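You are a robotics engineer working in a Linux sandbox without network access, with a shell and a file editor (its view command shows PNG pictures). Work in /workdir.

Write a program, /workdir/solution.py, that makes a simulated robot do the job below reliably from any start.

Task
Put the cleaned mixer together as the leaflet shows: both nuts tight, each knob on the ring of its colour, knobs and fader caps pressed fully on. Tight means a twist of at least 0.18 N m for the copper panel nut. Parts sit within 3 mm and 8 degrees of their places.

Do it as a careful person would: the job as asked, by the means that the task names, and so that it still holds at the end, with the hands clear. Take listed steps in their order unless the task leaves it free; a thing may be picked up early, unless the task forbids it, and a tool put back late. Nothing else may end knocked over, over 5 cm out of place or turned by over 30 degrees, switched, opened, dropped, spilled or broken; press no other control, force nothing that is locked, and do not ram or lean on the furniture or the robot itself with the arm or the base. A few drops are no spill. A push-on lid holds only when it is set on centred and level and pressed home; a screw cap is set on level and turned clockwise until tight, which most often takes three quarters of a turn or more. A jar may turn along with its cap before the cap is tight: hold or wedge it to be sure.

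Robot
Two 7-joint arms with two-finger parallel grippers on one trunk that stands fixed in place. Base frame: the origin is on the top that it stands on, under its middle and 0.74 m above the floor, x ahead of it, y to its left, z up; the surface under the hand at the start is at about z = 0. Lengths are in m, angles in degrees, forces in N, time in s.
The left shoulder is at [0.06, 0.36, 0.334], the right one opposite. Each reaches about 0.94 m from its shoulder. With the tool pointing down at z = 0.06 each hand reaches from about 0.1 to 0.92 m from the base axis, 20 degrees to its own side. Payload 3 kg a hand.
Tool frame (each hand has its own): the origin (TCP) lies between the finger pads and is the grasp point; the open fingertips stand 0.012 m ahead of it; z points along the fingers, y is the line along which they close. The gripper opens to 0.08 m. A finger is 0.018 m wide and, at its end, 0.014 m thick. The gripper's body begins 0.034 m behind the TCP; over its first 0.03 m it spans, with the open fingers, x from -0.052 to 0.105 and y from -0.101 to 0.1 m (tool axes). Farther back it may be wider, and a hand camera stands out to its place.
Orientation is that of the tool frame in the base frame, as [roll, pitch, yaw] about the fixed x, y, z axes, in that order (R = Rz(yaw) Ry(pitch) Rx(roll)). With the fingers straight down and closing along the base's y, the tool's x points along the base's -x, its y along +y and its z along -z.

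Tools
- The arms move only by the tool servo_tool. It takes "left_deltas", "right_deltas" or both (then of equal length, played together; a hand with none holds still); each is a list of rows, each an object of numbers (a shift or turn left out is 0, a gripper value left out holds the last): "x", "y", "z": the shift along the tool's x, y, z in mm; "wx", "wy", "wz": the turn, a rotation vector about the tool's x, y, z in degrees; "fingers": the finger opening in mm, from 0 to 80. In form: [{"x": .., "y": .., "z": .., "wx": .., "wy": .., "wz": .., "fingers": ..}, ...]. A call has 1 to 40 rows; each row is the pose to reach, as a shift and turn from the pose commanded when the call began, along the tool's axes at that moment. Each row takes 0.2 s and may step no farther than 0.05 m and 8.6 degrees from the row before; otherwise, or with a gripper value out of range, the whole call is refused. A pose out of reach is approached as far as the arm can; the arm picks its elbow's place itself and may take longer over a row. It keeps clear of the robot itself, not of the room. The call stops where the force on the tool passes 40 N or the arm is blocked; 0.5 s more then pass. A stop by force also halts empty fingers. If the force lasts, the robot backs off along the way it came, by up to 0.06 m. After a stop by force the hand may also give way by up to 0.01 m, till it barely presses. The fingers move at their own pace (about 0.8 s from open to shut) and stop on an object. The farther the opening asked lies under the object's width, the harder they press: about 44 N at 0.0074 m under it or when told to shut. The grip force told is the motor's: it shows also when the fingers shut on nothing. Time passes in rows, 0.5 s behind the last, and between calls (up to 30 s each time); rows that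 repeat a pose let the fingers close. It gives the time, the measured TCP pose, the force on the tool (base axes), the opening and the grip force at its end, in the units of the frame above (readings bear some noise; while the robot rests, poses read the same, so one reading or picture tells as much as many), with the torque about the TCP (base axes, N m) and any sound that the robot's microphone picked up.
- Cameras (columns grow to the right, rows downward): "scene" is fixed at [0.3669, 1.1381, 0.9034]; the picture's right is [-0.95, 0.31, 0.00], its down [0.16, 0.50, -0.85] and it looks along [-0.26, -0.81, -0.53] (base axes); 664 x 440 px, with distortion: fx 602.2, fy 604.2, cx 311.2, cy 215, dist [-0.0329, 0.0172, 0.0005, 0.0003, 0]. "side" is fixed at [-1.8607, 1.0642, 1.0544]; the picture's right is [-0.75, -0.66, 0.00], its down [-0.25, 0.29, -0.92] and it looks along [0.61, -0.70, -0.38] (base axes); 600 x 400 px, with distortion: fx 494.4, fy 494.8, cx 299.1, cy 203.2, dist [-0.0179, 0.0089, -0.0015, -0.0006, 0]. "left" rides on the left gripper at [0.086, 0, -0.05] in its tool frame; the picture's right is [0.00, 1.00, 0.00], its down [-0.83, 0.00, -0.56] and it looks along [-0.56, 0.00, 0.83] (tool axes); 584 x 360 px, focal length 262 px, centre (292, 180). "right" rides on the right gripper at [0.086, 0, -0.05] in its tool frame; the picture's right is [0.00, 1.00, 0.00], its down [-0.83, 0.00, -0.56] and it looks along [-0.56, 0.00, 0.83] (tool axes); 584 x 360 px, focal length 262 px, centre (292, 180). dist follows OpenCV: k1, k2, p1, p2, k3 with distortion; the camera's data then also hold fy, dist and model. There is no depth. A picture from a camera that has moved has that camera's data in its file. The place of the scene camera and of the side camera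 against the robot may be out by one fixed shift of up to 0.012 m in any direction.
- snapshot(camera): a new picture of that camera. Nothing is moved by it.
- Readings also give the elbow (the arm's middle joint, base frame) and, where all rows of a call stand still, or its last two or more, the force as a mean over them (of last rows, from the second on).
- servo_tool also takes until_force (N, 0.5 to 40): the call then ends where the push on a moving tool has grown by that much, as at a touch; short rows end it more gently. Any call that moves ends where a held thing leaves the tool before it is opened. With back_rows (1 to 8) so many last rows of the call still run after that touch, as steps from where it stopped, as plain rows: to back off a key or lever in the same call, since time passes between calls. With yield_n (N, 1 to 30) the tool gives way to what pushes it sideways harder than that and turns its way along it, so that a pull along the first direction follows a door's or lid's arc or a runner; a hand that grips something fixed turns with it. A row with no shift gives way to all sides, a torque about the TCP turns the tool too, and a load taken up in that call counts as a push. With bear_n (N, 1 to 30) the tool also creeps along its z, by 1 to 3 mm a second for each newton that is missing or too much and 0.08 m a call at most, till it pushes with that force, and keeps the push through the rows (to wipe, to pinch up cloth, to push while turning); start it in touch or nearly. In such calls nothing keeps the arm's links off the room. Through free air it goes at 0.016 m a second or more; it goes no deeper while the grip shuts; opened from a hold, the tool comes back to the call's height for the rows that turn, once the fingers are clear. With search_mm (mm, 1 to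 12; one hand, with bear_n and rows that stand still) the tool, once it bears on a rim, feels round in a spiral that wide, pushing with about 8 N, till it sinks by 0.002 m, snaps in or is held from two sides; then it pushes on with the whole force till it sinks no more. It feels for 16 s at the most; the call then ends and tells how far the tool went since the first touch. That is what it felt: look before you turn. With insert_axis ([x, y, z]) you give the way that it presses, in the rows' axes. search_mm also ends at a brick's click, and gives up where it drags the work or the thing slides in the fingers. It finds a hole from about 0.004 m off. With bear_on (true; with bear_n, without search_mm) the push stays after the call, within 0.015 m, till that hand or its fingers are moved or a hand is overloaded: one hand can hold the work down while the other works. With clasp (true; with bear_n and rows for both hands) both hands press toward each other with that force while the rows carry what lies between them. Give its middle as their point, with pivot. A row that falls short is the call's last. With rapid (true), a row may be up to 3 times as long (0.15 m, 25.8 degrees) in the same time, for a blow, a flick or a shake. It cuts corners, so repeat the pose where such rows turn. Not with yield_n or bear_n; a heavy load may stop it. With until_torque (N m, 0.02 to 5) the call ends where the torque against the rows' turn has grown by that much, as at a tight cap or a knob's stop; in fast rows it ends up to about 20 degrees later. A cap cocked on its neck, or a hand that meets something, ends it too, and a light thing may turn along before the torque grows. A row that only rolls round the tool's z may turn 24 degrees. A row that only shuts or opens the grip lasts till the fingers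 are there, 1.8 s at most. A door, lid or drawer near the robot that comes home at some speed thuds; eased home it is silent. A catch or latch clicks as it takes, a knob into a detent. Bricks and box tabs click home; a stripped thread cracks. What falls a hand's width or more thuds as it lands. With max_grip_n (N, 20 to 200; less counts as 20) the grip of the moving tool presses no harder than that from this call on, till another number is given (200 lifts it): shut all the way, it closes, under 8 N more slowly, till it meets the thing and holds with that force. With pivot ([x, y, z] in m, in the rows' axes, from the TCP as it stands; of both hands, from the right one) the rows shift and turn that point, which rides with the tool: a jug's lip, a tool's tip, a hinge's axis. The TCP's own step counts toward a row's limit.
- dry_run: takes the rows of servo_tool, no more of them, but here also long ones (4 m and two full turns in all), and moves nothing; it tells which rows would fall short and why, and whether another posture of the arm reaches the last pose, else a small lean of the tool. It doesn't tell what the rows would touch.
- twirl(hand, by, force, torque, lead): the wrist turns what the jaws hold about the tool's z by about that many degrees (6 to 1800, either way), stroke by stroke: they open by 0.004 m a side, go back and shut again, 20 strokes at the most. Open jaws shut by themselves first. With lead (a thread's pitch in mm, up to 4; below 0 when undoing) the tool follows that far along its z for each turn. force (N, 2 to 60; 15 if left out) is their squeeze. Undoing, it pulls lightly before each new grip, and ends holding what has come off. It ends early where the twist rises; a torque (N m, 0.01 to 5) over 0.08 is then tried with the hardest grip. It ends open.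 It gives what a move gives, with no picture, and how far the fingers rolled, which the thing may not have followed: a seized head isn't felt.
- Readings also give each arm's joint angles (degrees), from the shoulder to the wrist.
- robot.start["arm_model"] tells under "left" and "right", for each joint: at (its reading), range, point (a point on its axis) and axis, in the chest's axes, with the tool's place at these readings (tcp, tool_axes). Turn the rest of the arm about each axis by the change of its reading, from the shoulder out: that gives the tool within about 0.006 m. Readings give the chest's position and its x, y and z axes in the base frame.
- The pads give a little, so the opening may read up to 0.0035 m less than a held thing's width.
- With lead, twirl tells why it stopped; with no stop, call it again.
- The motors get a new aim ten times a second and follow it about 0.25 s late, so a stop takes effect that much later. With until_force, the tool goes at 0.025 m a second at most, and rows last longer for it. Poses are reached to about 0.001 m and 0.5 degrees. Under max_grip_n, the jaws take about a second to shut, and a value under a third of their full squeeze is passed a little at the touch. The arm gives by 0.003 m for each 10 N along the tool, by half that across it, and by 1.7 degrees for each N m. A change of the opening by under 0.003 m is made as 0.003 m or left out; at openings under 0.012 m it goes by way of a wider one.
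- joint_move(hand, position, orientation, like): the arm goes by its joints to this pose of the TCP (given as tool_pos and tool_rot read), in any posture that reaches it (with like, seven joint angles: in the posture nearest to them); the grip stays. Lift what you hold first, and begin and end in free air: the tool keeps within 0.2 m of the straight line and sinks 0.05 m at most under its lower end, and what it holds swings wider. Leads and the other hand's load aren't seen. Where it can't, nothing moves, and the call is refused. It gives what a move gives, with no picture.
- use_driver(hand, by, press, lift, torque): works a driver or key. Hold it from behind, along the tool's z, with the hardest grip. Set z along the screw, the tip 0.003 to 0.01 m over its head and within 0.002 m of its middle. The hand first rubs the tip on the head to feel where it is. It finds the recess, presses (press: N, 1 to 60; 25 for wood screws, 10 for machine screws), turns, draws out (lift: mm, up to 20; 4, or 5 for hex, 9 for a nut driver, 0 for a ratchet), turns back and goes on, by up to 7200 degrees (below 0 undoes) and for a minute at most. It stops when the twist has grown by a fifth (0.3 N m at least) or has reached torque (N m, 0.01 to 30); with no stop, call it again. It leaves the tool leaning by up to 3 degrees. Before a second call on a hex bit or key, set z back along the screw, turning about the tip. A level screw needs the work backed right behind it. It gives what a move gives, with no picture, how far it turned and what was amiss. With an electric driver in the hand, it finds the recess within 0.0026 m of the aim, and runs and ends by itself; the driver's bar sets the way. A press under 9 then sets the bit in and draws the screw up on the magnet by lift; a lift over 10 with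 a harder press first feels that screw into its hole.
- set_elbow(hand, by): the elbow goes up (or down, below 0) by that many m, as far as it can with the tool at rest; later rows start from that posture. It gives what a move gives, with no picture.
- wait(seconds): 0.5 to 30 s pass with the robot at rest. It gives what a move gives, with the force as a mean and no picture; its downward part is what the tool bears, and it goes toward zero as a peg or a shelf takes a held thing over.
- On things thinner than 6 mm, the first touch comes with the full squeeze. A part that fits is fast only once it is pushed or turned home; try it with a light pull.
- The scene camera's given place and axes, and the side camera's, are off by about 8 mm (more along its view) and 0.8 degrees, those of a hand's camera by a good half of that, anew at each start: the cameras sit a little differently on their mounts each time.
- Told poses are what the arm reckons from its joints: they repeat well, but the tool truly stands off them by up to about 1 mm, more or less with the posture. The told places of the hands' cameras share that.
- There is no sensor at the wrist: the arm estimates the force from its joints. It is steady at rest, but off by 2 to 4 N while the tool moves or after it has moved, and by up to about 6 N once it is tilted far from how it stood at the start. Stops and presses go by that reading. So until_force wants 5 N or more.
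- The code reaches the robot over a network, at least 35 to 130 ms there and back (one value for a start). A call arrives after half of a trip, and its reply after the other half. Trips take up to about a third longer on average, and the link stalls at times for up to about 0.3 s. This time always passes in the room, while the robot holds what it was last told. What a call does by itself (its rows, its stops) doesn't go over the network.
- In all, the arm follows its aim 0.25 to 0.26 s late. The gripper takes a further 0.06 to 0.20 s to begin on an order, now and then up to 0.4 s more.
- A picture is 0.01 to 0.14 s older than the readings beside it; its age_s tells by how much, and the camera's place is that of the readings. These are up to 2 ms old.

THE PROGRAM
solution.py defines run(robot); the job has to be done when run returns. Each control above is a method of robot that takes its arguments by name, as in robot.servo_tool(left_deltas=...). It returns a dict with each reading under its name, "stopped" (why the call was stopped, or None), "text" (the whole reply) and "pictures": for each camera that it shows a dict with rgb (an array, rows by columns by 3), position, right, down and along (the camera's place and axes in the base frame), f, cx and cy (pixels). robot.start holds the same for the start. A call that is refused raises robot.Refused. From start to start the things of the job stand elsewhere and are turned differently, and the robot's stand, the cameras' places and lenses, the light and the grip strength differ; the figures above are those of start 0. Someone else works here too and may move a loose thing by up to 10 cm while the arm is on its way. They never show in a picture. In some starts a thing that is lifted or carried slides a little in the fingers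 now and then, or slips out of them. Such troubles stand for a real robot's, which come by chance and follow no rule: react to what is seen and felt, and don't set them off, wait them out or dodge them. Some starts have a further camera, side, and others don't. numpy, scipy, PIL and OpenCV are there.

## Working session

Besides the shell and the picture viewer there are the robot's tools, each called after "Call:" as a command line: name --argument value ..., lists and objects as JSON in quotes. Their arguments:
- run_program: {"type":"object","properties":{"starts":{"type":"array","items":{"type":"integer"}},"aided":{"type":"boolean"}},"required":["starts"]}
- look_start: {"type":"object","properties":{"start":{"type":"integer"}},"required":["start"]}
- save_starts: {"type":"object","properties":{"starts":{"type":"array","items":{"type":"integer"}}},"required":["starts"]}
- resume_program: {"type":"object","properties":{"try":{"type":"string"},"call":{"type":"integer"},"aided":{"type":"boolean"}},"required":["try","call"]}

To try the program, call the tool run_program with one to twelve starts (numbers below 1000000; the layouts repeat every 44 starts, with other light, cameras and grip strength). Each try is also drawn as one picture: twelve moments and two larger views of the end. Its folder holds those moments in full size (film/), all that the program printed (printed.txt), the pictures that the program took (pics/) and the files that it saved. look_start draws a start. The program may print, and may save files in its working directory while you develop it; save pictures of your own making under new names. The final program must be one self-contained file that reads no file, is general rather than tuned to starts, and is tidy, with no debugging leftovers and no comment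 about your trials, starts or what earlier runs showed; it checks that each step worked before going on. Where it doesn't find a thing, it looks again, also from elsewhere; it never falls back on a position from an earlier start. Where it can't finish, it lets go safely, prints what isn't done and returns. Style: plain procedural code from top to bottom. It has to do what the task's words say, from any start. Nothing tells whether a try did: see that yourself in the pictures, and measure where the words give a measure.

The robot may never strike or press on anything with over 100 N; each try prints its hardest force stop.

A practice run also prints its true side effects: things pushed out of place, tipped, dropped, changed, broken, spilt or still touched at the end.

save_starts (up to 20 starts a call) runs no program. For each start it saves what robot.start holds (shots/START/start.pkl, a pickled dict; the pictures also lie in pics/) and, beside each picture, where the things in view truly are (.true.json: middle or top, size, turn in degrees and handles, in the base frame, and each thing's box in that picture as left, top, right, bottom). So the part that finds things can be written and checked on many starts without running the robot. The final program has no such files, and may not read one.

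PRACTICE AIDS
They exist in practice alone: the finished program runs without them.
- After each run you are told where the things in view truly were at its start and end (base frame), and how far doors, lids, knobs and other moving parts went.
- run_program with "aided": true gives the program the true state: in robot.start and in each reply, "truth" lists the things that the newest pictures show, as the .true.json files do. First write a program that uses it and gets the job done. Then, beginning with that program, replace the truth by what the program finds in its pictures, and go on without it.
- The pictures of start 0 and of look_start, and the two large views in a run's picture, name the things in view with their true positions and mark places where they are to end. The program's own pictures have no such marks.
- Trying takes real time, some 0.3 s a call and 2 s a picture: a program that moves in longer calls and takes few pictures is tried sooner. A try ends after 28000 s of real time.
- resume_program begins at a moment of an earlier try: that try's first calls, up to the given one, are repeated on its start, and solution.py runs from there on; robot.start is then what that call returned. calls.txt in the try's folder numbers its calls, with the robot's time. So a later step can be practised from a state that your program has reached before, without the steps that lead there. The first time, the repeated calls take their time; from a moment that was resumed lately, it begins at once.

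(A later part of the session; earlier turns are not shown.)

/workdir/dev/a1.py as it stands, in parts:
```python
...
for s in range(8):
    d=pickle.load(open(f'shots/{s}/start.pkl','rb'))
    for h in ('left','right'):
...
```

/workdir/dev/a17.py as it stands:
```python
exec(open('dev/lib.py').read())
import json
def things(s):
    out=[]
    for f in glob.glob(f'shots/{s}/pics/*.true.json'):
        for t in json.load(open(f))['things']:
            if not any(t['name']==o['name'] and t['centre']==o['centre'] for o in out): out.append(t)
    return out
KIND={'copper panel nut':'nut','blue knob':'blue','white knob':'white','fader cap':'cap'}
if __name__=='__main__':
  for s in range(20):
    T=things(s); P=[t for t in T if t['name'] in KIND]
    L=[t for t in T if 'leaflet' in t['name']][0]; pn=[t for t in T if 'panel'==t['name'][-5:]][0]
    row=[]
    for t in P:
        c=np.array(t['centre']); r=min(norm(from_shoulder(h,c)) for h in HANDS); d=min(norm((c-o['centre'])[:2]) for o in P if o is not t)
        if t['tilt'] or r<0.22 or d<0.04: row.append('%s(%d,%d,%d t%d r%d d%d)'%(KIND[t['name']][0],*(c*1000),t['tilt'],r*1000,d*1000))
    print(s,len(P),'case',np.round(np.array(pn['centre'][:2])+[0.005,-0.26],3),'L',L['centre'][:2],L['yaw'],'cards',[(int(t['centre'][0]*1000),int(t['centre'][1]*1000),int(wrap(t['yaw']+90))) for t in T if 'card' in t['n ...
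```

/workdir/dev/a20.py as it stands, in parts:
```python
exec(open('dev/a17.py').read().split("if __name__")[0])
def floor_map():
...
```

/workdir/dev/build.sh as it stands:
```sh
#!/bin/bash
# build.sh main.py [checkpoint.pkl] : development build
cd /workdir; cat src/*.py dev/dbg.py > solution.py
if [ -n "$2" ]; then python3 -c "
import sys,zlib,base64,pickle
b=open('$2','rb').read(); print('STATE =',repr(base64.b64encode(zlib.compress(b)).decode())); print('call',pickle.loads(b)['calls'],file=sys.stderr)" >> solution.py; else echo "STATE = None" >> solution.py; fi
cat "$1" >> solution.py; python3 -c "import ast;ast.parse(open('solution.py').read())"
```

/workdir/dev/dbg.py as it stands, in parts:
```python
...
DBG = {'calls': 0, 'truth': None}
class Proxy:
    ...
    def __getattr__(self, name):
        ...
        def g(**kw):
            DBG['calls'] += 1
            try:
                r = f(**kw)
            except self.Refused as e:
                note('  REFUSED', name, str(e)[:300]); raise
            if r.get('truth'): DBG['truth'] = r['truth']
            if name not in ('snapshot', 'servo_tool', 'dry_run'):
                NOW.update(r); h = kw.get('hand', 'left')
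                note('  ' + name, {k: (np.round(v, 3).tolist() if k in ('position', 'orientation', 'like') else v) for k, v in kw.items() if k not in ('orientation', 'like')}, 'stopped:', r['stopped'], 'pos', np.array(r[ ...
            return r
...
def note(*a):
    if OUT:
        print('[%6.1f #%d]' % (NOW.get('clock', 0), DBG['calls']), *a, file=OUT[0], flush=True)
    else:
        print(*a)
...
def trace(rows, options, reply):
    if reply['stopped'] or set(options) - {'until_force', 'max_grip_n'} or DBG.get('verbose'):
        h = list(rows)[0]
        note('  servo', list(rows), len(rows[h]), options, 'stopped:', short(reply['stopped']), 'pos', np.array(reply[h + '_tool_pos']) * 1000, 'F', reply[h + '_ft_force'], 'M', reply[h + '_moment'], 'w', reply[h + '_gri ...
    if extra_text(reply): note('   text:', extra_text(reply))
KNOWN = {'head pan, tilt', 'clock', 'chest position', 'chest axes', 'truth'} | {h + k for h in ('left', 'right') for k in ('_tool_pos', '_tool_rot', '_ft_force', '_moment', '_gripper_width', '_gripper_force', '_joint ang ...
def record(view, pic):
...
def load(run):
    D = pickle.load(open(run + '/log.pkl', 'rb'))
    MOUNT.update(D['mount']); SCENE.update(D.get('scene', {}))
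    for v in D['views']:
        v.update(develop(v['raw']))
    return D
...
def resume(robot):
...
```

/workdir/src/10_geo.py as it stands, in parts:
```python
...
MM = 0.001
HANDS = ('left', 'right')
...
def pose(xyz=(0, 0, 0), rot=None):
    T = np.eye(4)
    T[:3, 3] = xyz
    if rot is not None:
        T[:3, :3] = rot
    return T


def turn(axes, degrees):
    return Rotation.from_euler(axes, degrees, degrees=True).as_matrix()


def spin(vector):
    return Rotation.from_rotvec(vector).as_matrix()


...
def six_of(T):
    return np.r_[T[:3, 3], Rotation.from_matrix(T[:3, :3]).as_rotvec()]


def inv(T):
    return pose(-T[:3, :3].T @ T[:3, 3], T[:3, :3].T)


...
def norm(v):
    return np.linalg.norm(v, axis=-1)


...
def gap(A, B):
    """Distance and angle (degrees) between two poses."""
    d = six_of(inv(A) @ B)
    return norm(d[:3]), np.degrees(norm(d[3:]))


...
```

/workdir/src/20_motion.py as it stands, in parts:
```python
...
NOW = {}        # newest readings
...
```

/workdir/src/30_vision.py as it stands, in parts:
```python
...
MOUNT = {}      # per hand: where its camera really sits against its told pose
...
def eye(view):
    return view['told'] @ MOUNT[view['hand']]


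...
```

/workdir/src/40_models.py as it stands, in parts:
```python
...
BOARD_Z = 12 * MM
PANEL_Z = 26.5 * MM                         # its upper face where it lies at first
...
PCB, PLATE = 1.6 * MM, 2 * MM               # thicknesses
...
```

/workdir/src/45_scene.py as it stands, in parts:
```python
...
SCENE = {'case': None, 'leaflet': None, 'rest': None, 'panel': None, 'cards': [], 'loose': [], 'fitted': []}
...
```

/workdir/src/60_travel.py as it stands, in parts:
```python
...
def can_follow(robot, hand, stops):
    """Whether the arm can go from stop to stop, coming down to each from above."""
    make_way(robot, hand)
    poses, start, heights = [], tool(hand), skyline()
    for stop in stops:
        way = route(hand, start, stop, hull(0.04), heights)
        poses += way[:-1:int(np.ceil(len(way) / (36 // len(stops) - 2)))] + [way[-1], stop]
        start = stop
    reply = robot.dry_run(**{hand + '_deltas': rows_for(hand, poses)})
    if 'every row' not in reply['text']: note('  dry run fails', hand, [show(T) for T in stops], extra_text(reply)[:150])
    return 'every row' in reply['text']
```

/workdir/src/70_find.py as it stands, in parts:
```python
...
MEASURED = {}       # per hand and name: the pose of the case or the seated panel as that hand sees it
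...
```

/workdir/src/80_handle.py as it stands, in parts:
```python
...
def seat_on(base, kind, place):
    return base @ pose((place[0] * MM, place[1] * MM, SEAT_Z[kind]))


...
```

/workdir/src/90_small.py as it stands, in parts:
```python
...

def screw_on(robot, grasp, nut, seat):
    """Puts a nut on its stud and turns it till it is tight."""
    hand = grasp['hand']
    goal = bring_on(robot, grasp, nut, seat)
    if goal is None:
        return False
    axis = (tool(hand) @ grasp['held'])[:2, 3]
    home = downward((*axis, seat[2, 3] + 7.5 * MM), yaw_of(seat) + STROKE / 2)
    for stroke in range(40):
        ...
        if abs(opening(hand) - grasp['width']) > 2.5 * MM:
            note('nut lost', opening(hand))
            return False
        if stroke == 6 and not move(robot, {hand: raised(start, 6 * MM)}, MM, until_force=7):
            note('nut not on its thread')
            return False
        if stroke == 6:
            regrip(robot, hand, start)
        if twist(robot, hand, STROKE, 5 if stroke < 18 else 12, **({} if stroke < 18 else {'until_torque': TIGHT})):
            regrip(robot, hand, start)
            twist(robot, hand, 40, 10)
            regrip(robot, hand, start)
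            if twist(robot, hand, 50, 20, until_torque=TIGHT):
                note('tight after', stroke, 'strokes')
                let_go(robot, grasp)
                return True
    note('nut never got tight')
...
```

```bash
cd /workdir && cat > dev/fake.py <<'EOF'
exec(open('dev/a17.py').read().split("if __name__")[0])
import sys
class Fake:
    class Refused(Exception): pass
    def __init__(s, start):
        s.start = start; s.T = {h: pose(start[h+'_tool_pos'], turn('xyz', start[h+'_tool_rot'])) for h in HANDS}; s.w = {h: 0.08 for h in HANDS}; s.clock = 0; s.width = 0.014; s.turned = 0
    def reply(s, stopped=None, text=''):
        r = {'clock': s.clock, 'stopped': stopped, 'text': text}
        for h in HANDS:
            r.update({h+'_tool_pos': s.T[h][:3,3].tolist(), h+'_tool_rot': Rotation.from_matrix(s.T[h][:3,:3]).as_euler('xyz', degrees=True).tolist(), h+'_gripper_width': s.w[h], h+'_gripper_force': 0, h+'_ft_force': [0,0,0], h+'_moment': [0,0,0], h+'_joint angles': [0]*7})
        return r
    def servo_tool(s, **kw):
        text = ''; stopped = None
        for h in HANDS:
            rows = kw.get(h+'_deltas')
            if not rows: continue
            assert 1 <= len(rows) <= 40, len(rows)
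            prev = np.eye(4); T0 = s.T[h]
            for r in rows:
                D = pose(np.array([r.get(k,0) for k in 'xyz'])*MM, spin(np.radians([r.get(k,0) for k in ('wx','wy','wz')])))
                d, a = gap(prev, D); six = six_of(inv(prev) @ D)
                roll_only = d < 0.0012 and norm(six[3:5]) < 0.005
                if d > 0.05 or a > (24 if roll_only else 8.6): print('REFUSED step', d, a, six); traceback.print_stack(limit=4)
                prev = D
                if 'fingers' in r:
                    assert 0 <= r['fingers'] <= 80, r
                    s.w[h] = r['fingers']*MM if r['fingers'] > 0 else s.width
            s.T[h] = T0 @ prev; n = len(rows)
        s.clock += 0.2*n + 0.6
        if kw.get('bear_n', 0) >= 20: text = 'heard: snap'
        if 'until_torque' in kw:
            s.turned += 1
            if s.turned > 6: stopped = 'torque'
            if s.turned > 7: s.turned = 0
        return s.reply(stopped, text)
    def dry_run(s, **kw):
        for v in kw.values(): assert len(v) <= 40, len(v)
        return {'text': 'every row'}
    def wait(s, seconds): return s.reply()
s = int(sys.argv[1]); fake = Fake(pickle.load(open(f'shots/{s}/start.pkl','rb')))
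robot = Proxy(fake); NOW.update(fake.start); MOUNT.update(left=np.eye(4), right=np.eye(4))
TT = things(s); pn = [t for t in TT if t['name'][-5:] == 'panel'][0]; L = [t for t in TT if 'leaflet' in t['name']][0]
case = pose((pn['centre'][0]+0.005, pn['centre'][1]-0.26, 0.030)); rest = pose((*pn['centre'][:2], PANEL_Z))
SCENE.update(case=case, rest=rest, panel={'kind':'panel','pose':rest}, leaflet=pose((L['centre'][0]-0.097, L['centre'][1], 0)))
for t in TT:
    if 'card' in t['name']: SCENE['cards'].append({'kind':'card','pose':pose((*t['centre'][:2], BOARD_Z+PCB), turn('z', t['yaw']+90))})
    if t['name'] in KIND: SCENE['loose'].append({'kind':KIND[t['name']],'pose':pose(t['centre'], turn('z', t['yaw']+90) @ turn('x', t['tilt'])), 'sure':0.7, 'views':[]})
for h in HANDS: MEASURED[h,'case'] = case; MEASURED[h,'panel'] = seat_on(case,'panel',(0,0))
def look(robot, hand): return None
def inspect(robot, hand, thing): return True
def check_hold(*a): return True
def check_small_hold(*a): return True
def is_seated(robot, hand, thing, seat): thing['pose'] = seat; return True
def checkpoint(n): note('CP', n, 'cpu %.0f' % time.process_time())
def support(*a): return 1
def trace(*a): pass
_ff = first_feasible
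def first_feasible(robot, options, thing, seat=None):
    t = time.time(); g = _ff(robot, options, thing, seat)
    if g and 'width' in g: fake.width = g['width']
    if time.time()-t > 1: note('  first_feasible %.1f s of %d' % (time.time()-t, len(options)))
    return g
def feel_for_hole(*a): pass
_lower = lower
def lower(robot, hand, T, step, beyond=0.0): return _lower(robot, hand, T, step)
_move = move
def move(robot, goals, step=0.04, fingers=None, **o):
    r = _move(robot, goals, step, fingers, **o)
    return 'touch' if sys._getframe(1).f_code.co_name == 'screw_on' else r
print(resume(robot), NOW['clock'], DBG['calls'])
EOF
time python3 dev/fake.py 4 2>&1 | grep -v -e 'gripped' -e 'down to' -e 'rests at' -e 'pressed to' | cut -c1-200 | head -120
```

```text
grasp card right (443 -173 28.6 yaw 6 pitch 0) straight cost 0 open 30
grasp card right (443 -173 28.6 yaw 6 pitch 0) straight cost 0 open 30
grasp card right (416 -257 28.6 yaw 5 pitch 0) straight cost 0 open 30
grasp card right (416 -257 28.6 yaw 5 pitch 0) straight cost 0 open 30
grasp card right (467 -328 28.6 yaw 3 pitch 0) straight cost 9 open 30
grasp card right (467 -328 28.6 yaw 3 pitch 0) straight cost 9 open 30
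CP panel cpu 2
grasp panel left (410 353 50.5 yaw 0 pitch 0) straight cost -9 open 30
grasp panel left (410 353 50.5 yaw 0 pitch 0) straight cost -9 open 30
CP survey cpu 2
CP step0 cpu 2
grasp nut right (288 149 26.5 yaw 90 pitch 0) straight cost 11 open 35
grasp nut right (288 149 26.5 yaw 90 pitch 0) straight cost 11 open 35
after search 0.0 [-0.  0.]
tight after 24 strokes
CP step1 cpu 4
grasp nut right (284 301 26.5 yaw 30 pitch 0) straight cost 11 open 35
grasp nut right (284 301 26.5 yaw 30 pitch 0) straight cost 11 open 35
after search -0.0 [ 0. -0.]
tight after 24 strokes
CP step2 cpu 7
grasp blue right (212 11 28.5 yaw 15 pitch 0) straight cost 8 open 28
grasp blue right (212 11 28.5 yaw 15 pitch 0) straight cost 8 open 28
CP step3 cpu 9
grasp blue right (195 82 16.5 yaw 0 pitch 0) straight cost 8 open 28
grasp blue right (195 82 16.5 yaw 0 pitch 0) straight cost 8 open 28
CP step4 cpu 11
grasp blue left (224 -237 28.5 yaw -105 pitch 0) straight cost 8 open 28
grasp blue left (224 -237 28.5 yaw -105 pitch 0) straight cost 8 open 28
CP step5 cpu 13
grasp white left (260 45 28.5 yaw -15 pitch 0) straight cost 8 open 28
grasp white left (260 45 28.5 yaw -15 pitch 0) straight cost 8 open 28
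CP step6 cpu 15
grasp white left (306 88 28.5 yaw 0 pitch 0) straight cost 8 open 28
grasp white left (306 88 28.5 yaw 0 pitch 0) straight cost 8 open 28
CP step7 cpu 17
grasp white left (191 -29 16.5 yaw -15 pitch 0) straight cost 8 open 28
grasp white left (191 -29 16.5 yaw -15 pitch 0) straight cost 8 open 28
CP step8 cpu 19
grasp cap left (178 -75 15.5 yaw -44 pitch 0) straight cost 11 open 33
grasp cap left (178 -75 15.5 yaw -44 pitch 0) straight cost 11 open 33
CP step9 cpu 21
grasp cap left (182 -168 15.5 yaw 174 pitch 0) straight cost 7 open 25
grasp cap left (182 -168 15.5 yaw 174 pitch 0) straight cost 7 open 25
CP step10 cpu 22
grasp cap left (226 -277 27.5 yaw -122 pitch 0) straight cost 11 open 33
grasp cap left (226 -277 27.5 yaw -122 pitch 0) straight cost 11 open 33
final [('nut', 1), ('nut', 1), ('blue', 1), ('blue', 1), ('blue', 1), ('white', 1), ('white', 1), ('white', 1), ('cap', 1), ('cap', 1), ('cap', 1)]
None 733.4000000000004 443
real	0m24.470s
user	0m24.226s
sys	0m0.282s
```

```bash
cd /workdir && for s in 14 19; do python3 dev/fake.py $s 2>&1 | grep -v -e 'gripped' -e 'down to' -e 'rests at' -e 'pressed to' -e 'after search' -e CP -e card | cut -c1-200 | uniq | head -40; done; dev/build.sh dev/empty.py
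```

```text
grasp panel left (410 353 50.5 yaw 0 pitch 0) straight cost -9 open 30
grasp nut right (189 141 14.5 yaw 165 pitch 0) straight cost 11 open 35
tight after 24 strokes
grasp nut right (215 281 26.5 yaw 135 pitch 0) straight cost 11 open 35
tight after 24 strokes
grasp blue right (251 115 28.5 yaw 15 pitch 0) straight cost 8 open 28
grasp blue right (239 168 28.5 yaw 30 pitch 0) straight cost 8 open 28
grasp blue left (170 -262 17.7 yaw -105 pitch -28) move cost 247 open 28
set down blue (363 -244 28.5 yaw -150 pitch 52) cost 136
grasp blue left (373 -238 30.1 yaw -150 pitch -28) move cost 147 open 28
set down blue (394 -300 28.5 yaw -180 pitch 52) cost 32
grasp blue left (400 -300 31.4 yaw 180 pitch 0) straight cost 8 open 28
grasp white left (186 -10 16.5 yaw -15 pitch 0) straight cost 8 open 28
grasp white left (185 -60 16.5 yaw -30 pitch 0) straight cost 8 open 28
grasp white right (298 163 28.5 yaw 90 pitch 0) straight cost 8 open 28
grasp cap left (249 -147 27.5 yaw -107 pitch 0) straight cost 7 open 25
grasp cap left (180 -208 15.5 yaw -132 pitch 0) straight cost 7 open 25
grasp cap left (253 -359 27.5 yaw -144 pitch 0) straight cost 7 open 25
final [('nut', 1), ('nut', 1), ('blue', 1), ('blue', 1), ('blue', 1), ('white', 1), ('white', 1), ('white', 1), ('cap', 1), ('cap', 1), ('cap', 1)]
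None 809.6000000000004 476
grasp panel left (410 353 50.5 yaw 0 pitch 0) straight cost -9 open 30
grasp nut right (185 75 14.5 yaw 165 pitch 0) straight cost 11 open 35
tight after 24 strokes
grasp nut right (213 299 26.5 yaw 150 pitch 0) straight cost 11 open 35
tight after 24 strokes
grasp blue right (247 133 28.5 yaw 15 pitch 0) straight cost 8 open 28
grasp blue left (255 -184 28.5 yaw -90 pitch 0) straight cost 8 open 28
  first_feasible 1.0 s of 960
grasp blue right (184 224 16.5 yaw 150 pitch 0) straight cost 8 open 28
grasp white right (301 143 28.5 yaw 15 pitch 0) straight cost 8 open 28
grasp white left (211 -94 28.5 yaw -90 pitch 0) straight cost 8 open 28
grasp white left (189 132 17.0 yaw -2 pitch 34) move cost 213 open 30
set down white (368 -240 30.1 yaw 0 pitch 0) cost 112
grasp white right (370 -234 28.5 yaw 90 pitch 52) move cost 148 open 28
set down white (400 -277 29.4 yaw 90 pitch -28) cost 26
grasp white right (400 -270 29.7 yaw 90 pitch 0) straight cost 8 open 28
grasp cap right (232 32 27.5 yaw 79 pitch 0) straight cost 7 open 25
grasp cap left (221 -138 27.5 yaw -101 pitch 0) straight cost 11 open 33
grasp cap left (190 -295 17.9 yaw -173 pitch -24) move cost 212 open 26
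set down cap (373 -238 28.6 yaw -150 pitch -24) cost 111
grasp cap left (368 -237 28.8 yaw -60 pitch -28) move cost 147 open 33
set down cap (394 -270 28.5 yaw -180 pitch 52) cost 31
grasp cap left (400 -270 31.3 yaw 180 pitch 0) straight cost 11 open 33
final [('nut', 1), ('nut', 1), ('blue', 1), ('blue', 1), ('blue', 1), ('white', 1), ('white', 1), ('white', 1), ('cap', 1), ('cap', 1), ('cap', 1)]
None 861.0000000000005 506
```

Call:
run_program --starts '[4,9,19]' --aided true

```text
start 4: the program ran to its end; ended at 355 s after 203 calls; force stops 0; side effects: none; picture: runs/013_start4/film.png
truly, at the start (base frame, m): channel card middle [0.44, -0.173, 0.031], turned -84.0 degrees; channel card middle [0.413, -0.257, 0.031], turned -85.0 degrees; channel card middle [0.47, -0.328, 0.031], turned 93.0 degrees; mixer panel middle [0.41, 0.26, 0.04], turned -90.0 degrees; copper panel nut middle [0.284, 0.301, 0.019], turned 58.0 degrees; copper panel nut middle [0.288, 0.149, 0.019], turned -2.0 degrees; blue knob middle [0.224, -0.237, 0.021], turned 175.0 degrees; white knob middle [0.306, 0.088, 0.021], turned -54.0 degrees; fader cap middle [0.182, -0.168, 0.008], turned -96.0 degrees; blue knob middle [0.195, 0.082, 0.009], turned -10.0 degrees; white knob middle [0.191, -0.029, 0.009], turned 139.0 degrees; fader cap middle [0.178, -0.075, 0.008], turned -44.0 degrees; blue knob middle [0.212, 0.011, 0.021], turned -18.0 degrees; white knob middle [0.26, 0.045, 0.021], turned 63.0 degrees; fader cap middle [0.226, -0.277, 0.02], turned 58.0 degrees; mixer leaflet middle [0.646, -0.058, 0.133], turned -89.0 degrees
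truly, at the end (base frame, m): channel card middle [0.415, 0.053, 0.049], turned -90.0 degrees; channel card middle [0.415, -0.002, 0.049], turned -90.0 degrees; channel card middle [0.415, -0.057, 0.049], turned -90.0 degrees; mixer panel middle [0.416, -0.002, 0.068], turned -90.0 degrees; copper panel nut middle [0.284, 0.301, 0.019], turned 59.0 degrees; copper panel nut middle [0.48, -0.093, 0.067], turned -122.0 degrees; blue knob middle [0.224, -0.237, 0.021], turned 175.0 degrees; white knob middle [0.306, 0.088, 0.021], turned -54.0 degrees; fader cap middle [0.182, -0.168, 0.008], turned -96.0 degrees; blue knob middle [0.195, 0.082, 0.009], turned -10.0 degrees; white knob middle [0.191, -0.029, 0.009], turned 139.0 degrees; fader cap middle [0.178, -0.075, 0.008], turned -44.0 degrees; blue knob middle [0.212, 0.011, 0.021], turned -18.0 degrees; white knob middle [0.26, 0.045, 0.021], turned 63.0 degrees; mixer case middle [0.415, -0.002, 0.037], turned -90.0 degrees; mixer leaflet middle [0.646, -0.058, 0.133], turned -89.0 degrees
truly, parts that move: door lever turns from 0 (shut) to 40 (open) degrees: -0 at the start, -0 to -0 on the way, -0 at the end
 "solution.py", line 1649, in g
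    r = f(**kw)
           ~~~~~~~~~~~~^^
Refused: row 1 steps farther than a row can; nothing moved

start 9: the program ran to its end; ended at 161 s after 193 calls; force stops 0; side effects: none; picture: runs/013_start9/film.png
truly, at the start (base frame, m): channel card middle [0.42, -0.17, 0.031], turned -90.0 degrees; channel card middle [0.42, -0.245, 0.031], turned 90.0 degrees; channel card middle [0.442, -0.41, 0.03], turned 4.0 degrees; mixer panel middle [0.41, 0.26, 0.04], turned -90.0 degrees; copper panel nut middle [0.245, -0.124, 0.019], turned -12.0 degrees; copper panel nut middle [0.268, 0.085, 0.019], turned -97.0 degrees; blue knob middle [0.278, 0.012, 0.021], turned 88.0 degrees; white knob middle [0.264, 0.179, 0.021], turned 98.0 degrees; fader cap middle [0.244, -0.018, 0.02], turned -65.0 degrees; blue knob middle [0.261, -0.308, 0.021], turned 38.0 degrees; white knob middle [0.244, 0.138, 0.021], turned -166.0 degrees; fader cap middle [0.179, -0.265, 0.008], turned -111.0 degrees; blue knob middle [0.275, 0.326, 0.021], turned 146.0 degrees; white knob middle [0.192, 0.068, 0.009], turned -177.0 degrees; fader cap middle [0.26, -0.379, 0.02], turned -60.0 degrees; mixer leaflet middle [0.64, 0.002, 0.133], turned -92.0 degrees
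truly, at the end (base frame, m): channel card middle [0.415, 0.056, 0.049], turned -90.0 degrees; channel card middle [0.42, -0.245, 0.031], turned 90.0 degrees; channel card middle [0.415, 0.001, 0.049], turned -90.0 degrees; mixer panel middle [0.41, 0.26, 0.04], turned -90.0 degrees; copper panel nut middle [0.245, -0.124, 0.019], turned -12.0 degrees; copper panel nut middle [0.268, 0.085, 0.019], turned -97.0 degrees; blue knob middle [0.278, 0.012, 0.021], turned 88.0 degrees; white knob middle [0.264, 0.179, 0.021], turned 98.0 degrees; fader cap middle [0.244, -0.018, 0.02], turned -65.0 degrees; blue knob middle [0.261, -0.308, 0.021], turned 38.0 degrees; white knob middle [0.244, 0.138, 0.021], turned -167.0 degrees; fader cap middle [0.179, -0.265, 0.008], turned -111.0 degrees; blue knob middle [0.275, 0.326, 0.021], turned 146.0 degrees; white knob middle [0.192, 0.068, 0.009], turned -177.0 degrees; fader cap middle [0.26, -0.379, 0.02], turned -60.0 degrees; door lever middle [0.664, 0.761, 0.281], turned to -0.0 degrees (shut 0.0, open 40.0)
truly, parts that move: door lever turns from 0 (shut) to 40 (open) degrees: -0 at the start, -0 to -0 on the way, -0 at the end
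not done: the card of the channel at -55 mm is not in its place

start 19: the program ran to its end; ended at 108 s after 129 calls; force stops 0; side effects: none; picture: runs/013_start19/film.png
truly, at the start (base frame, m): channel card middle [0.42, -0.17, 0.031], turned -90.0 degrees; channel card middle [0.413, -0.258, 0.031], turned 100.0 degrees; channel card middle [0.494, -0.338, 0.031], turned 84.0 degrees; mixer panel middle [0.41, 0.26, 0.04], turned -90.0 degrees; copper panel nut middle [0.185, 0.075, 0.007], turned 3.0 degrees; copper panel nut middle [0.213, 0.299, 0.019], turned 30.0 degrees; blue knob middle [0.184, 0.224, 0.009], turned -84.0 degrees; white knob middle [0.211, -0.094, 0.021], turned -59.0 degrees; fader cap middle [0.221, -0.138, 0.02], turned -101.0 degrees; blue knob middle [0.247, 0.133, 0.021], turned -142.0 degrees; white knob middle [0.301, 0.143, 0.021], turned -134.0 degrees; fader cap middle [0.187, -0.295, 0.011], turned 97.0 degrees; blue knob middle [0.255, -0.184, 0.021], turned -165.0 degrees; white knob middle [0.185, 0.132, 0.008], turned 88.0 degrees; fader cap middle [0.232, 0.032, 0.02], turned -11.0 degrees; mixer leaflet middle [0.642, 0.017, 0.133], turned -92.0 degrees
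truly, at the end (base frame, m): channel card middle [0.414, 0.055, 0.049], turned -90.0 degrees; channel card middle [0.413, -0.258, 0.031], turned 100.0 degrees; channel card middle [0.494, -0.338, 0.031], turned 83.0 degrees; mixer panel middle [0.41, 0.26, 0.04], turned -90.0 degrees; copper panel nut middle [0.185, 0.075, 0.007], turned 3.0 degrees; copper panel nut middle [0.213, 0.299, 0.019], turned 30.0 degrees; blue knob middle [0.184, 0.224, 0.009], turned -84.0 degrees; white knob middle [0.211, -0.094, 0.021], turned -59.0 degrees; fader cap middle [0.221, -0.138, 0.02], turned -101.0 degrees; blue knob middle [0.247, 0.133, 0.021], turned -142.0 degrees; white knob middle [0.301, 0.143, 0.021], turned -134.0 degrees; fader cap middle [0.187, -0.295, 0.011], turned 97.0 degrees; blue knob middle [0.255, -0.184, 0.021], turned -165.0 degrees; white knob middle [0.185, 0.132, 0.008], turned 88.0 degrees; fader cap middle [0.232, 0.032, 0.02], turned -11.0 degrees; work shorts middle [0.228, -0.82, 0.003], its own corners (two of the hem, then the upper outer ends) [[-0.01, -0.503, 0.006], [-0.01, -1.137, 0.006], [0.47, -1.018, 0.007], [0.469, -0.625, 0.011]], the middle of its top edge [0.47, -0.82, 0.002], 100% lying open
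not done: the card of the channel at 0 mm is not in its place
```

```bash
cd /workdir; cut -c1-260 runs/013_start4/notes.txt
```

```text
[   2.9 #4] layout (417.4 -5.3 30.0 | yaw -180.0 tilt 0.0) 0.9348170161247253 (411.3 253.9 22.3 | yaw 0.4 tilt 0.2)
[   2.9 #4] case (418.1 -5.7 28.1 | yaw 0.4 tilt 0.0) leaflet (554.5 -68.8 0.0 | yaw 0.4 tilt 0.0)
[  24.1 #15] calibration left [ 5.34 -0.91 -4.26] [0.01 0.14 0.06] [np.float64(0.15), np.float64(0.13), np.float64(0.12), np.float64(0.13)]
[  31.0 #19] measured case left (414.8 -0.1 30.5 | yaw 0.3 tilt 0.1) 1.0
[  56.2 #31] calibration right [ 0.17 -2.1  -4.81] [ 0.11  0.04 -0.08] [np.float64(0.17), np.float64(0.3), np.float64(0.19), np.float64(0.16)]
[  63.0 #35] measured case right (415.8 -0.1 30.3 | yaw -0.2 tilt 0.2) 0.99
[  63.0 #35] cards []
[  63.0 #35] cards ['(471.2 -328.6 14.3 | yaw -177.1 tilt 1.6)', '(414.0 -257.5 15.4 | yaw 5.0 tilt 1.5)', '(441.6 -172.8 13.1 | yaw 6.1 tilt 0.6)']
[  63.0 #35] CHECKPOINT cards
[  63.0 #36] grasp card right (444 -172 28.1 yaw 6 pitch -1) straight cost 0 open 30
[  68.3 #38] inspect card (440.9 -173.2 13.8 | yaw 6.3 tilt 0.3) 0 TRUE-est [-0.8  0.2 -0.3] tilt 0/0 dyaw -0
[  68.3 #39] grasp card right (444 -173 28.8 yaw 6 pitch -0) straight cost 0 open 30
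[  73.8 #42] gripped 14.3 for 14.0 32.7 off [0.08 0.   0.2 ]
[  75.5 #44] in hand [-0.22 -0.26  0.56  0.41 -0.01 -0.06] 0.98 TRUE-est [-1.   0.9 -0.8] tilt 0/0 dyaw -0
[  79.1 #47] in hand [ 0.1   0.19  0.09 -0.26  0.28  0.19] 0.95 TRUE-est [-1.1  0.8 -0.3] tilt 0/0 dyaw -0
[  88.1 #51]   servo ['right'] 22 {'until_force': 7} stopped: row 20 (right hand): touch pos [418.9  55.   47.1] F [0.1, -0.1, 1.8] M [0.0, 0.06, 0.26] w 0.0143 32.9
[  88.1 #51] down to 0.7
[  92.2 #55] seated? card (415.8 55.0 32.4 | yaw -0.4 tilt 0.4) seat (415.9 54.9 32.0 | yaw -0.2 tilt 0.2) 0.75 worst 1.1 TRUE-est [-0.9  0.1 -0.9] tilt 0/0 dyaw 0
[  92.2 #56] grasp card right (417 -257 30.4 yaw 5 pitch 1) straight cost 0 open 30
[  95.2 #58] inspect card (413.8 -257.4 13.9 | yaw 5.0 tilt 0.5) 0 TRUE-est [-0.7  0.5 -0.4] tilt 0/0 dyaw 0
[  95.2 #59] grasp card right (417 -257 28.9 yaw 5 pitch -0) straight cost 0 open 30
[ 101.0 #62] gripped 14.3 for 14.0 32.6 off [ 0.47 -0.04 -0.17]
[ 102.8 #64] in hand [-0.15 -0.14  0.05  0.45  0.15 -0.05] 0.98 TRUE-est [-1.1  1.2 -0.4] tilt 0/0 dyaw 0
[ 105.4 #66] in hand [ 0.33 -0.48  0.25  0.05  0.02  0.09] 0.98 TRUE-est [-0.7  0.9 -0.9] tilt 1/0 dyaw -0
[ 113.7 #70]   servo ['right'] 21 {'until_force': 7} stopped: row 20 (right hand): touch pos [419.    0.4  46.8] F [0.1, -1.4, 0.5] M [0.15, 0.07, 0.03] w 0.0143 33.1
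[ 113.7 #70] down to 0.3
[ 117.8 #74] seated? card (415.3 0.0 32.4 | yaw -0.4 tilt 0.1) seat (415.7 -0.1 31.9 | yaw -0.2 tilt 0.2) 0.86 worst 0.9 TRUE-est [-0.3  0.  -0.9] tilt 0/0 dyaw 0
[ 117.8 #75] grasp card right (468 -329 29.3 yaw 3 pitch 0) straight cost 9 open 30
[ 121.0 #77] inspect card (471.0 -328.6 13.9 | yaw -177.2 tilt 0.1) 0 TRUE-est [-1.   0.6 -0.4] tilt 0/0 dyaw 0
[ 121.0 #78] grasp card right (468 -329 28.9 yaw 3 pitch -0) straight cost 9 open 30
[ 126.8 #81] gripped 14.3 for 14.0 33.1 off [-0.01  0.23  0.09]
[ 128.6 #83] in hand [-0.01  0.28  0.07 -0.28 -0.07 -0.05] 1.0 TRUE-est [-0.4  0.9 -0.3] tilt 0/0 dyaw 0
[ 135.0 #86] in hand [0.43 0.07 0.33 0.18 0.13 0.05] 0.55 TRUE-est [-0.  0. -0.] tilt 0/0 dyaw 0
[ 135.0 #87] in hand [ 0.55 -0.03 -0.01  0.25 -0.32  0.07] 0.6 TRUE-est [-0.   0.2  0.3] tilt 0/0 dyaw 0
[ 136.5 #89] in hand [ 0.52 -0.03  0.57 -0.12  0.06  0.14] 0.55 TRUE-est [-0.4 -0.3  0.2] tilt 0/0 dyaw -0
[ 136.5 #90] in hand [ 0.57  0.26  0.68  0.18  0.02 -0.25] 0.55 TRUE-est [-0.4 -0.5  0. ] tilt 0/0 dyaw 0
[ 137.9 #92] in hand [ 0.55 -0.03  0.62  0.14  0.05  0.02] 0.52 TRUE-est [-0.4 -0.3  0.1] tilt 0/0 dyaw 0
[ 137.9 #93] in hand [ 0.58 -0.05  0.64  0.37  0.04 -0.  ] 0.55 TRUE-est [-0.5 -0.2  0.1] tilt 0/0 dyaw 0
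[ 139.4 #95] in hand [ 0.2  -0.05  0.3  -0.27 -0.04  0.11] 0.6 TRUE-est [-0.8 -0.5  0.2] tilt 0/0 dyaw -0
[ 139.4 #96] in hand [ 0.25 -0.02  0.38  0.03 -0.03  0.07] 0.57 TRUE-est [ 0.1 -0.4  0.2] tilt 0/0 dyaw 0
[ 140.9 #98] in hand [ 0.69 -0.08  0.48  0.45  0.03  0.  ] 0.55 TRUE-est [-0.6 -0.  -0.7] tilt 0/0 dyaw 0
[ 140.9 #99] in hand [ 0.28 -0.06  0.59  0.03  0.08  0.02] 0.6 TRUE-est [-0.2 -0.2 -0.8] tilt 0/0 dyaw 0
[ 142.4 #101] in hand [ 0.56 -0.02  0.36  0.14  0.05 -0.14] 0.54 TRUE-est [-0.5 -0.6 -0.4] tilt 0/0 dyaw 0
[ 154.2 #104]   servo ['right'] 24 {'until_force': 7} stopped: row 23 (right hand): touch pos [ 468.3 -328.5   28.9] F [-1.0, -1.0, 0.3] M [0.17, -0.04, -0.03] w 0.0143 33.0
[ 159.5 #108] cards ['(470.6 -328.3 14.8 | yaw -177.0 tilt 0.7)']
[ 159.5 #109] grasp card right (468 -328 29.8 yaw 3 pitch 0) straight cost 9 open 30
[ 162.6 #111] inspect card (470.7 -328.2 13.8 | yaw -177.0 tilt 0.4) 0 TRUE-est [-0.8  0.3 -0.3] tilt 0/0 dyaw -0
[ 162.6 #112] grasp card right (468 -328 28.8 yaw 3 pitch 0) straight cost 9 open 30
[ 168.6 #115] gripped 14.3 for 14.0 32.5 off [-0.66 -0.24  0.27]
[ 170.4 #117] in hand [ 0.03  0.32  0.02 -0.04  0.06 -0.59] 0.98 TRUE-est [-0.9  0.5 -0.1] tilt 0/0 dyaw 0
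[ 176.8 #120] in hand [ 0.36 -0.35  0.49  0.01  0.01  0.17] 0.68 TRUE-est [-0.3 -0.2 -0.3] tilt 0/0 dyaw -0
[ 185.0 #123]   servo ['right'] 22 {'until_force': 7} stopped: row 21 (right hand): touch pos [418.8 -55.5  47.1] F [0.0, -0.1, 2.3] M [-0.05, 0.03, -0.06] w 0.0143 32.7
[ 185.0 #123] down to 0.4
[ 194.5 #128] seated? card (415.5 -55.7 32.7 | yaw -0.1 tilt 0.7) seat (415.6 -55.1 31.9 | yaw -0.2 tilt 0.2) 0.8 worst 1.6 TRUE-est [-0.3  0.8 -1.2] tilt 0/0 dyaw 0
[ 194.5 #128] CHECKPOINT panel
[ 199.9 #131] grasp panel left (411 352 50.7 yaw -0 pitch -0) straight cost -9 open 30
[ 203.1 #133] inspect panel (410.4 260.0 27.0 | yaw 0.4 tilt 0.1) 0 TRUE-est [-0.4 -0.  -0.5] tilt 0/0 dyaw -0
[ 203.1 #134] grasp panel left (410 353 50.9 yaw 0 pitch 0) straight cost -9 open 30
[ 208.7 #137] gripped 8.8 for 9.0 33.3 off [-0.46  0.78 -0.24]
[ 210.4 #139] in hand [ 0.88  0.48 -2.35  1.16 -0.12  0.53] 0.97 TRUE-est [-0.9  0.3 -0.7] tilt 2/1 dyaw -1
[ 214.1 #142] in hand [-0.45  0.6  -0.85  0.77  0.05 -0.02] 0.99 TRUE-est [-0.3  0.1 -1.5] tilt 1/0 dyaw -1
[ 222.4 #146]   servo ['left'] 21 {'until_force': 7} stopped: row 21 (left hand): touch pos [414.9  92.4  79.3] F [0.8, -1.1, -1.6] M [0.45, 0.14, 0.12] w 0.0088 32.8
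[ 222.4 #146] down to 1.0
[ 226.8 #150] seated? panel (415.5 -0.1 55.1 | yaw 0.5 tilt 0.1) seat (414.8 -0.1 54.5 | yaw 0.3 tilt 0.1) 0.87 worst 1.2 TRUE-est [ 0.4  0.1 -0.6] tilt 0/0 dyaw -1
[ 226.8 #150] CHECKPOINT survey
[ 238.7 #156] measured panel right (416.6 -0.4 54.5 | yaw 0.0 tilt 0.4) 0.88
[ 251.4 #162] measured panel left (415.7 -0.3 54.6 | yaw 0.5 tilt 0.2) 0.87
[ 274.6 #174]   found nut (289.0 149.0 20.0 | yaw -36.1 tilt 0.0) 0.86
[ 274.6 #174]   found blue (224.7 -237.0 22.0 | yaw -2.6 tilt 0.0) 0.85
[ 274.6 #174]   found nut (283.2 300.9 20.0 | yaw -4.9 tilt 0.0) 0.83
[ 274.6 #174]   found blue (213.0 10.9 22.0 | yaw 10.2 tilt 0.0) 0.76
[ 274.6 #174]   found blue (195.8 81.3 9.0 | yaw -3.3 tilt 0.0) 0.69
[ 274.6 #174]   found cap (179.1 -75.4 7.5 | yaw 47.2 tilt 0.0) 0.68
[ 274.6 #174]   found cap (226.7 -277.0 20.5 | yaw -33.0 tilt 0.0) 0.67
[ 274.6 #174]   found cap (183.1 -168.2 7.5 | yaw -5.4 tilt 0.0) 0.64
[ 274.6 #174]   found white (306.8 88.1 22.0 | yaw 13.5 tilt 0.0) 0.54
[ 274.6 #174]   found white (261.1 44.9 22.0 | yaw -13.4 tilt 0.0) 0.48
[ 274.6 #174]   found white (192.0 -29.5 9.0 | yaw 12.3 tilt 180.0) 0.4
[ 274.6 #174]   rejected cap (212.8 9.9 21.9 | yaw 76.0 tilt 7.4) 0.29
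[ 274.6 #174]   rejected nut (60.5 6.9 -0.4 | yaw 113.6 tilt 125.5) 0.25
[ 274.6 #174]   rejected nut (143.4 470.6 11.8 | yaw -81.1 tilt 90.0) 0.25
[ 274.6 #174]   rejected nut (410.7 -415.9 11.8 | yaw -103.9 tilt 90.0) 0.22
[ 274.6 #174] CHECKPOINT step0
[ 274.6 #175] grasp nut right (289 149 27.5 yaw 75 pitch 0) straight cost 11 open 35
[ 299.0 #177] inspect nut (288.8 148.5 20.0 | yaw -9.0 tilt 0.0) 0.95 TRUE-est [-0.8  0.5 -1. ] tilt 0/0
[ 299.0 #178] grasp nut right (289 148 27.5 yaw 75 pitch 0) straight cost 11 open 35
[ 306.4 #181] gripped 22.6 for 22.6 33.0 off [-0.12 -0.18 -0.51]
[ 310.8 #184] in hand nut [0.06 0.06 1.04] turn 0 0.89 -> 0.98 TRUE-est [-0.8  0.8 -0.9] tilt 1/0
[ 317.1 #188]   servo ['right'] 21 {'until_force': 7} stopped: row 10 (right hand): touch pos [482.  -91.3  75.7] F [-0.4, -0.1, 1.0] M [-0.07, 0.01, 0.03] w 0.0226 32.6
[ 318.4 #189]   servo ['right'] 13 {'until_force': 7} stopped: row 4 (right hand): touch pos [482.  -91.3  75.7] F [-0.5, -0.1, 1.3] M [-0.08, -0.01, 0.04] w 0.0226 32.9
[ 318.4 #189] rests at 7.1
[ 324.0 #190]   servo ['right'] 3 {'bear_n': 6, 'search_mm': 4, 'insert_axis': [-0.0017453283658983088, -0.0034906460986588493, 0.9999923845803572]} stopped: row 3 (right hand): it sank and bears again, or is held from two sides pos [481.9 -91.5  75.6] F [-1.4
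[ 324.0 #190]    text: the right tool went since the first touch: [-0.0001, -0.0002, -0.0001]
[ 324.0 #190] after search 7.0 [-0.55 -0.01]
[ 326.9 #193] in hand nut [0.09 0.13 1.74] turn 1 0.78 -> 0.97 TRUE-est [-1.5  0.1 -1.5] tilt 1/0
[ 333.5 #197]   servo ['right'] 21 {'until_force': 7} stopped: row 12 (right hand): touch pos [485.3 -91.5  76.6] F [-1.2, -0.3, 1.3] M [-0.06, 0.02, 0.04] w 0.0226 33.0
[ 335.1 #198]   servo ['right'] 14 {'until_force': 7} stopped: row 5 (right hand): touch pos [485.4 -91.3  76.5] F [-1.4, -0.9, 1.4] M [-0.03, 0.07, 0.04] w 0.0226 32.9
[ 335.1 #198] rests at 7.9
[ 351.1 #199]   servo ['right'] 3 {'bear_n': 6, 'search_mm': 4, 'insert_axis': [-0.0034906514152237317, -0.0034906301489806817, 0.9999878153526973]} stopped: row 3 (right hand): it sank and bears again, or is held from two sides pos [481.9 -92.7  75.2] F [-0.4
[ 351.1 #199]    text: the right tool went since the first touch: [-0.003, -0.0015, -0.0013]
[ 351.1 #199] after search 6.6 [-2.55 -1.21]
[ 355.1 #203]   REFUSED servo_tool row 1 steps farther than a row can; nothing moved
[ 355.1 #203] Traceback (most recent call last):
  File "solution.py", line 1627, in run
    trouble = assemble(robot)
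  File "solution.py", line 1600, in assemble
    return finish(robot)
  File "solution.py", line 1612, in finish
    if not fit_small(robot, kind, place):
           ~~~~~~~~~^^^^^^^^^^^^^^^^^^^^
  File "solution.py", line 1546, in fit_small
    if grasp['straight'] and (screw_on if kind == 'nut' else press_home)(robot, grasp, part, seat):
                             ~~~~~~~~~~~~~~~~~~~~~~~~~~~~~~~~~~~~~~~~~~~^^^^^^^^^^^^^^^^^^^^^^^^^^
  File "solution.py", line 1498, in screw_on
    regrip(robot, hand, start)
    ~~~~~~^^^^^^^^^^^^^^^^^^^^
  File "solution.py", line 1483, in regrip
    servo(robot, {hand: rows_for(hand, [T @ pose(rot=turn('z', angle)) for angle in turns])})
    ~~~~~^^^^^^^^^^^^^^^^^^^^^^^^^^^^^^^^^^^^^^^^^^^^^^^^^^^^^^^^^^^^^^^^^^^^^^^^^^^^^^^^^^^^
  File "solution.py", line 147, in servo
    reply = robot.servo_tool(**{hand + '_deltas': r for hand, r in rows.items()}, **options)
  File "solution.py", line 1649, in g
    r = f(**kw)
           ~~~~~~~~~~~~^^
Refused: row 1 steps farther than a row can; nothing moved
```

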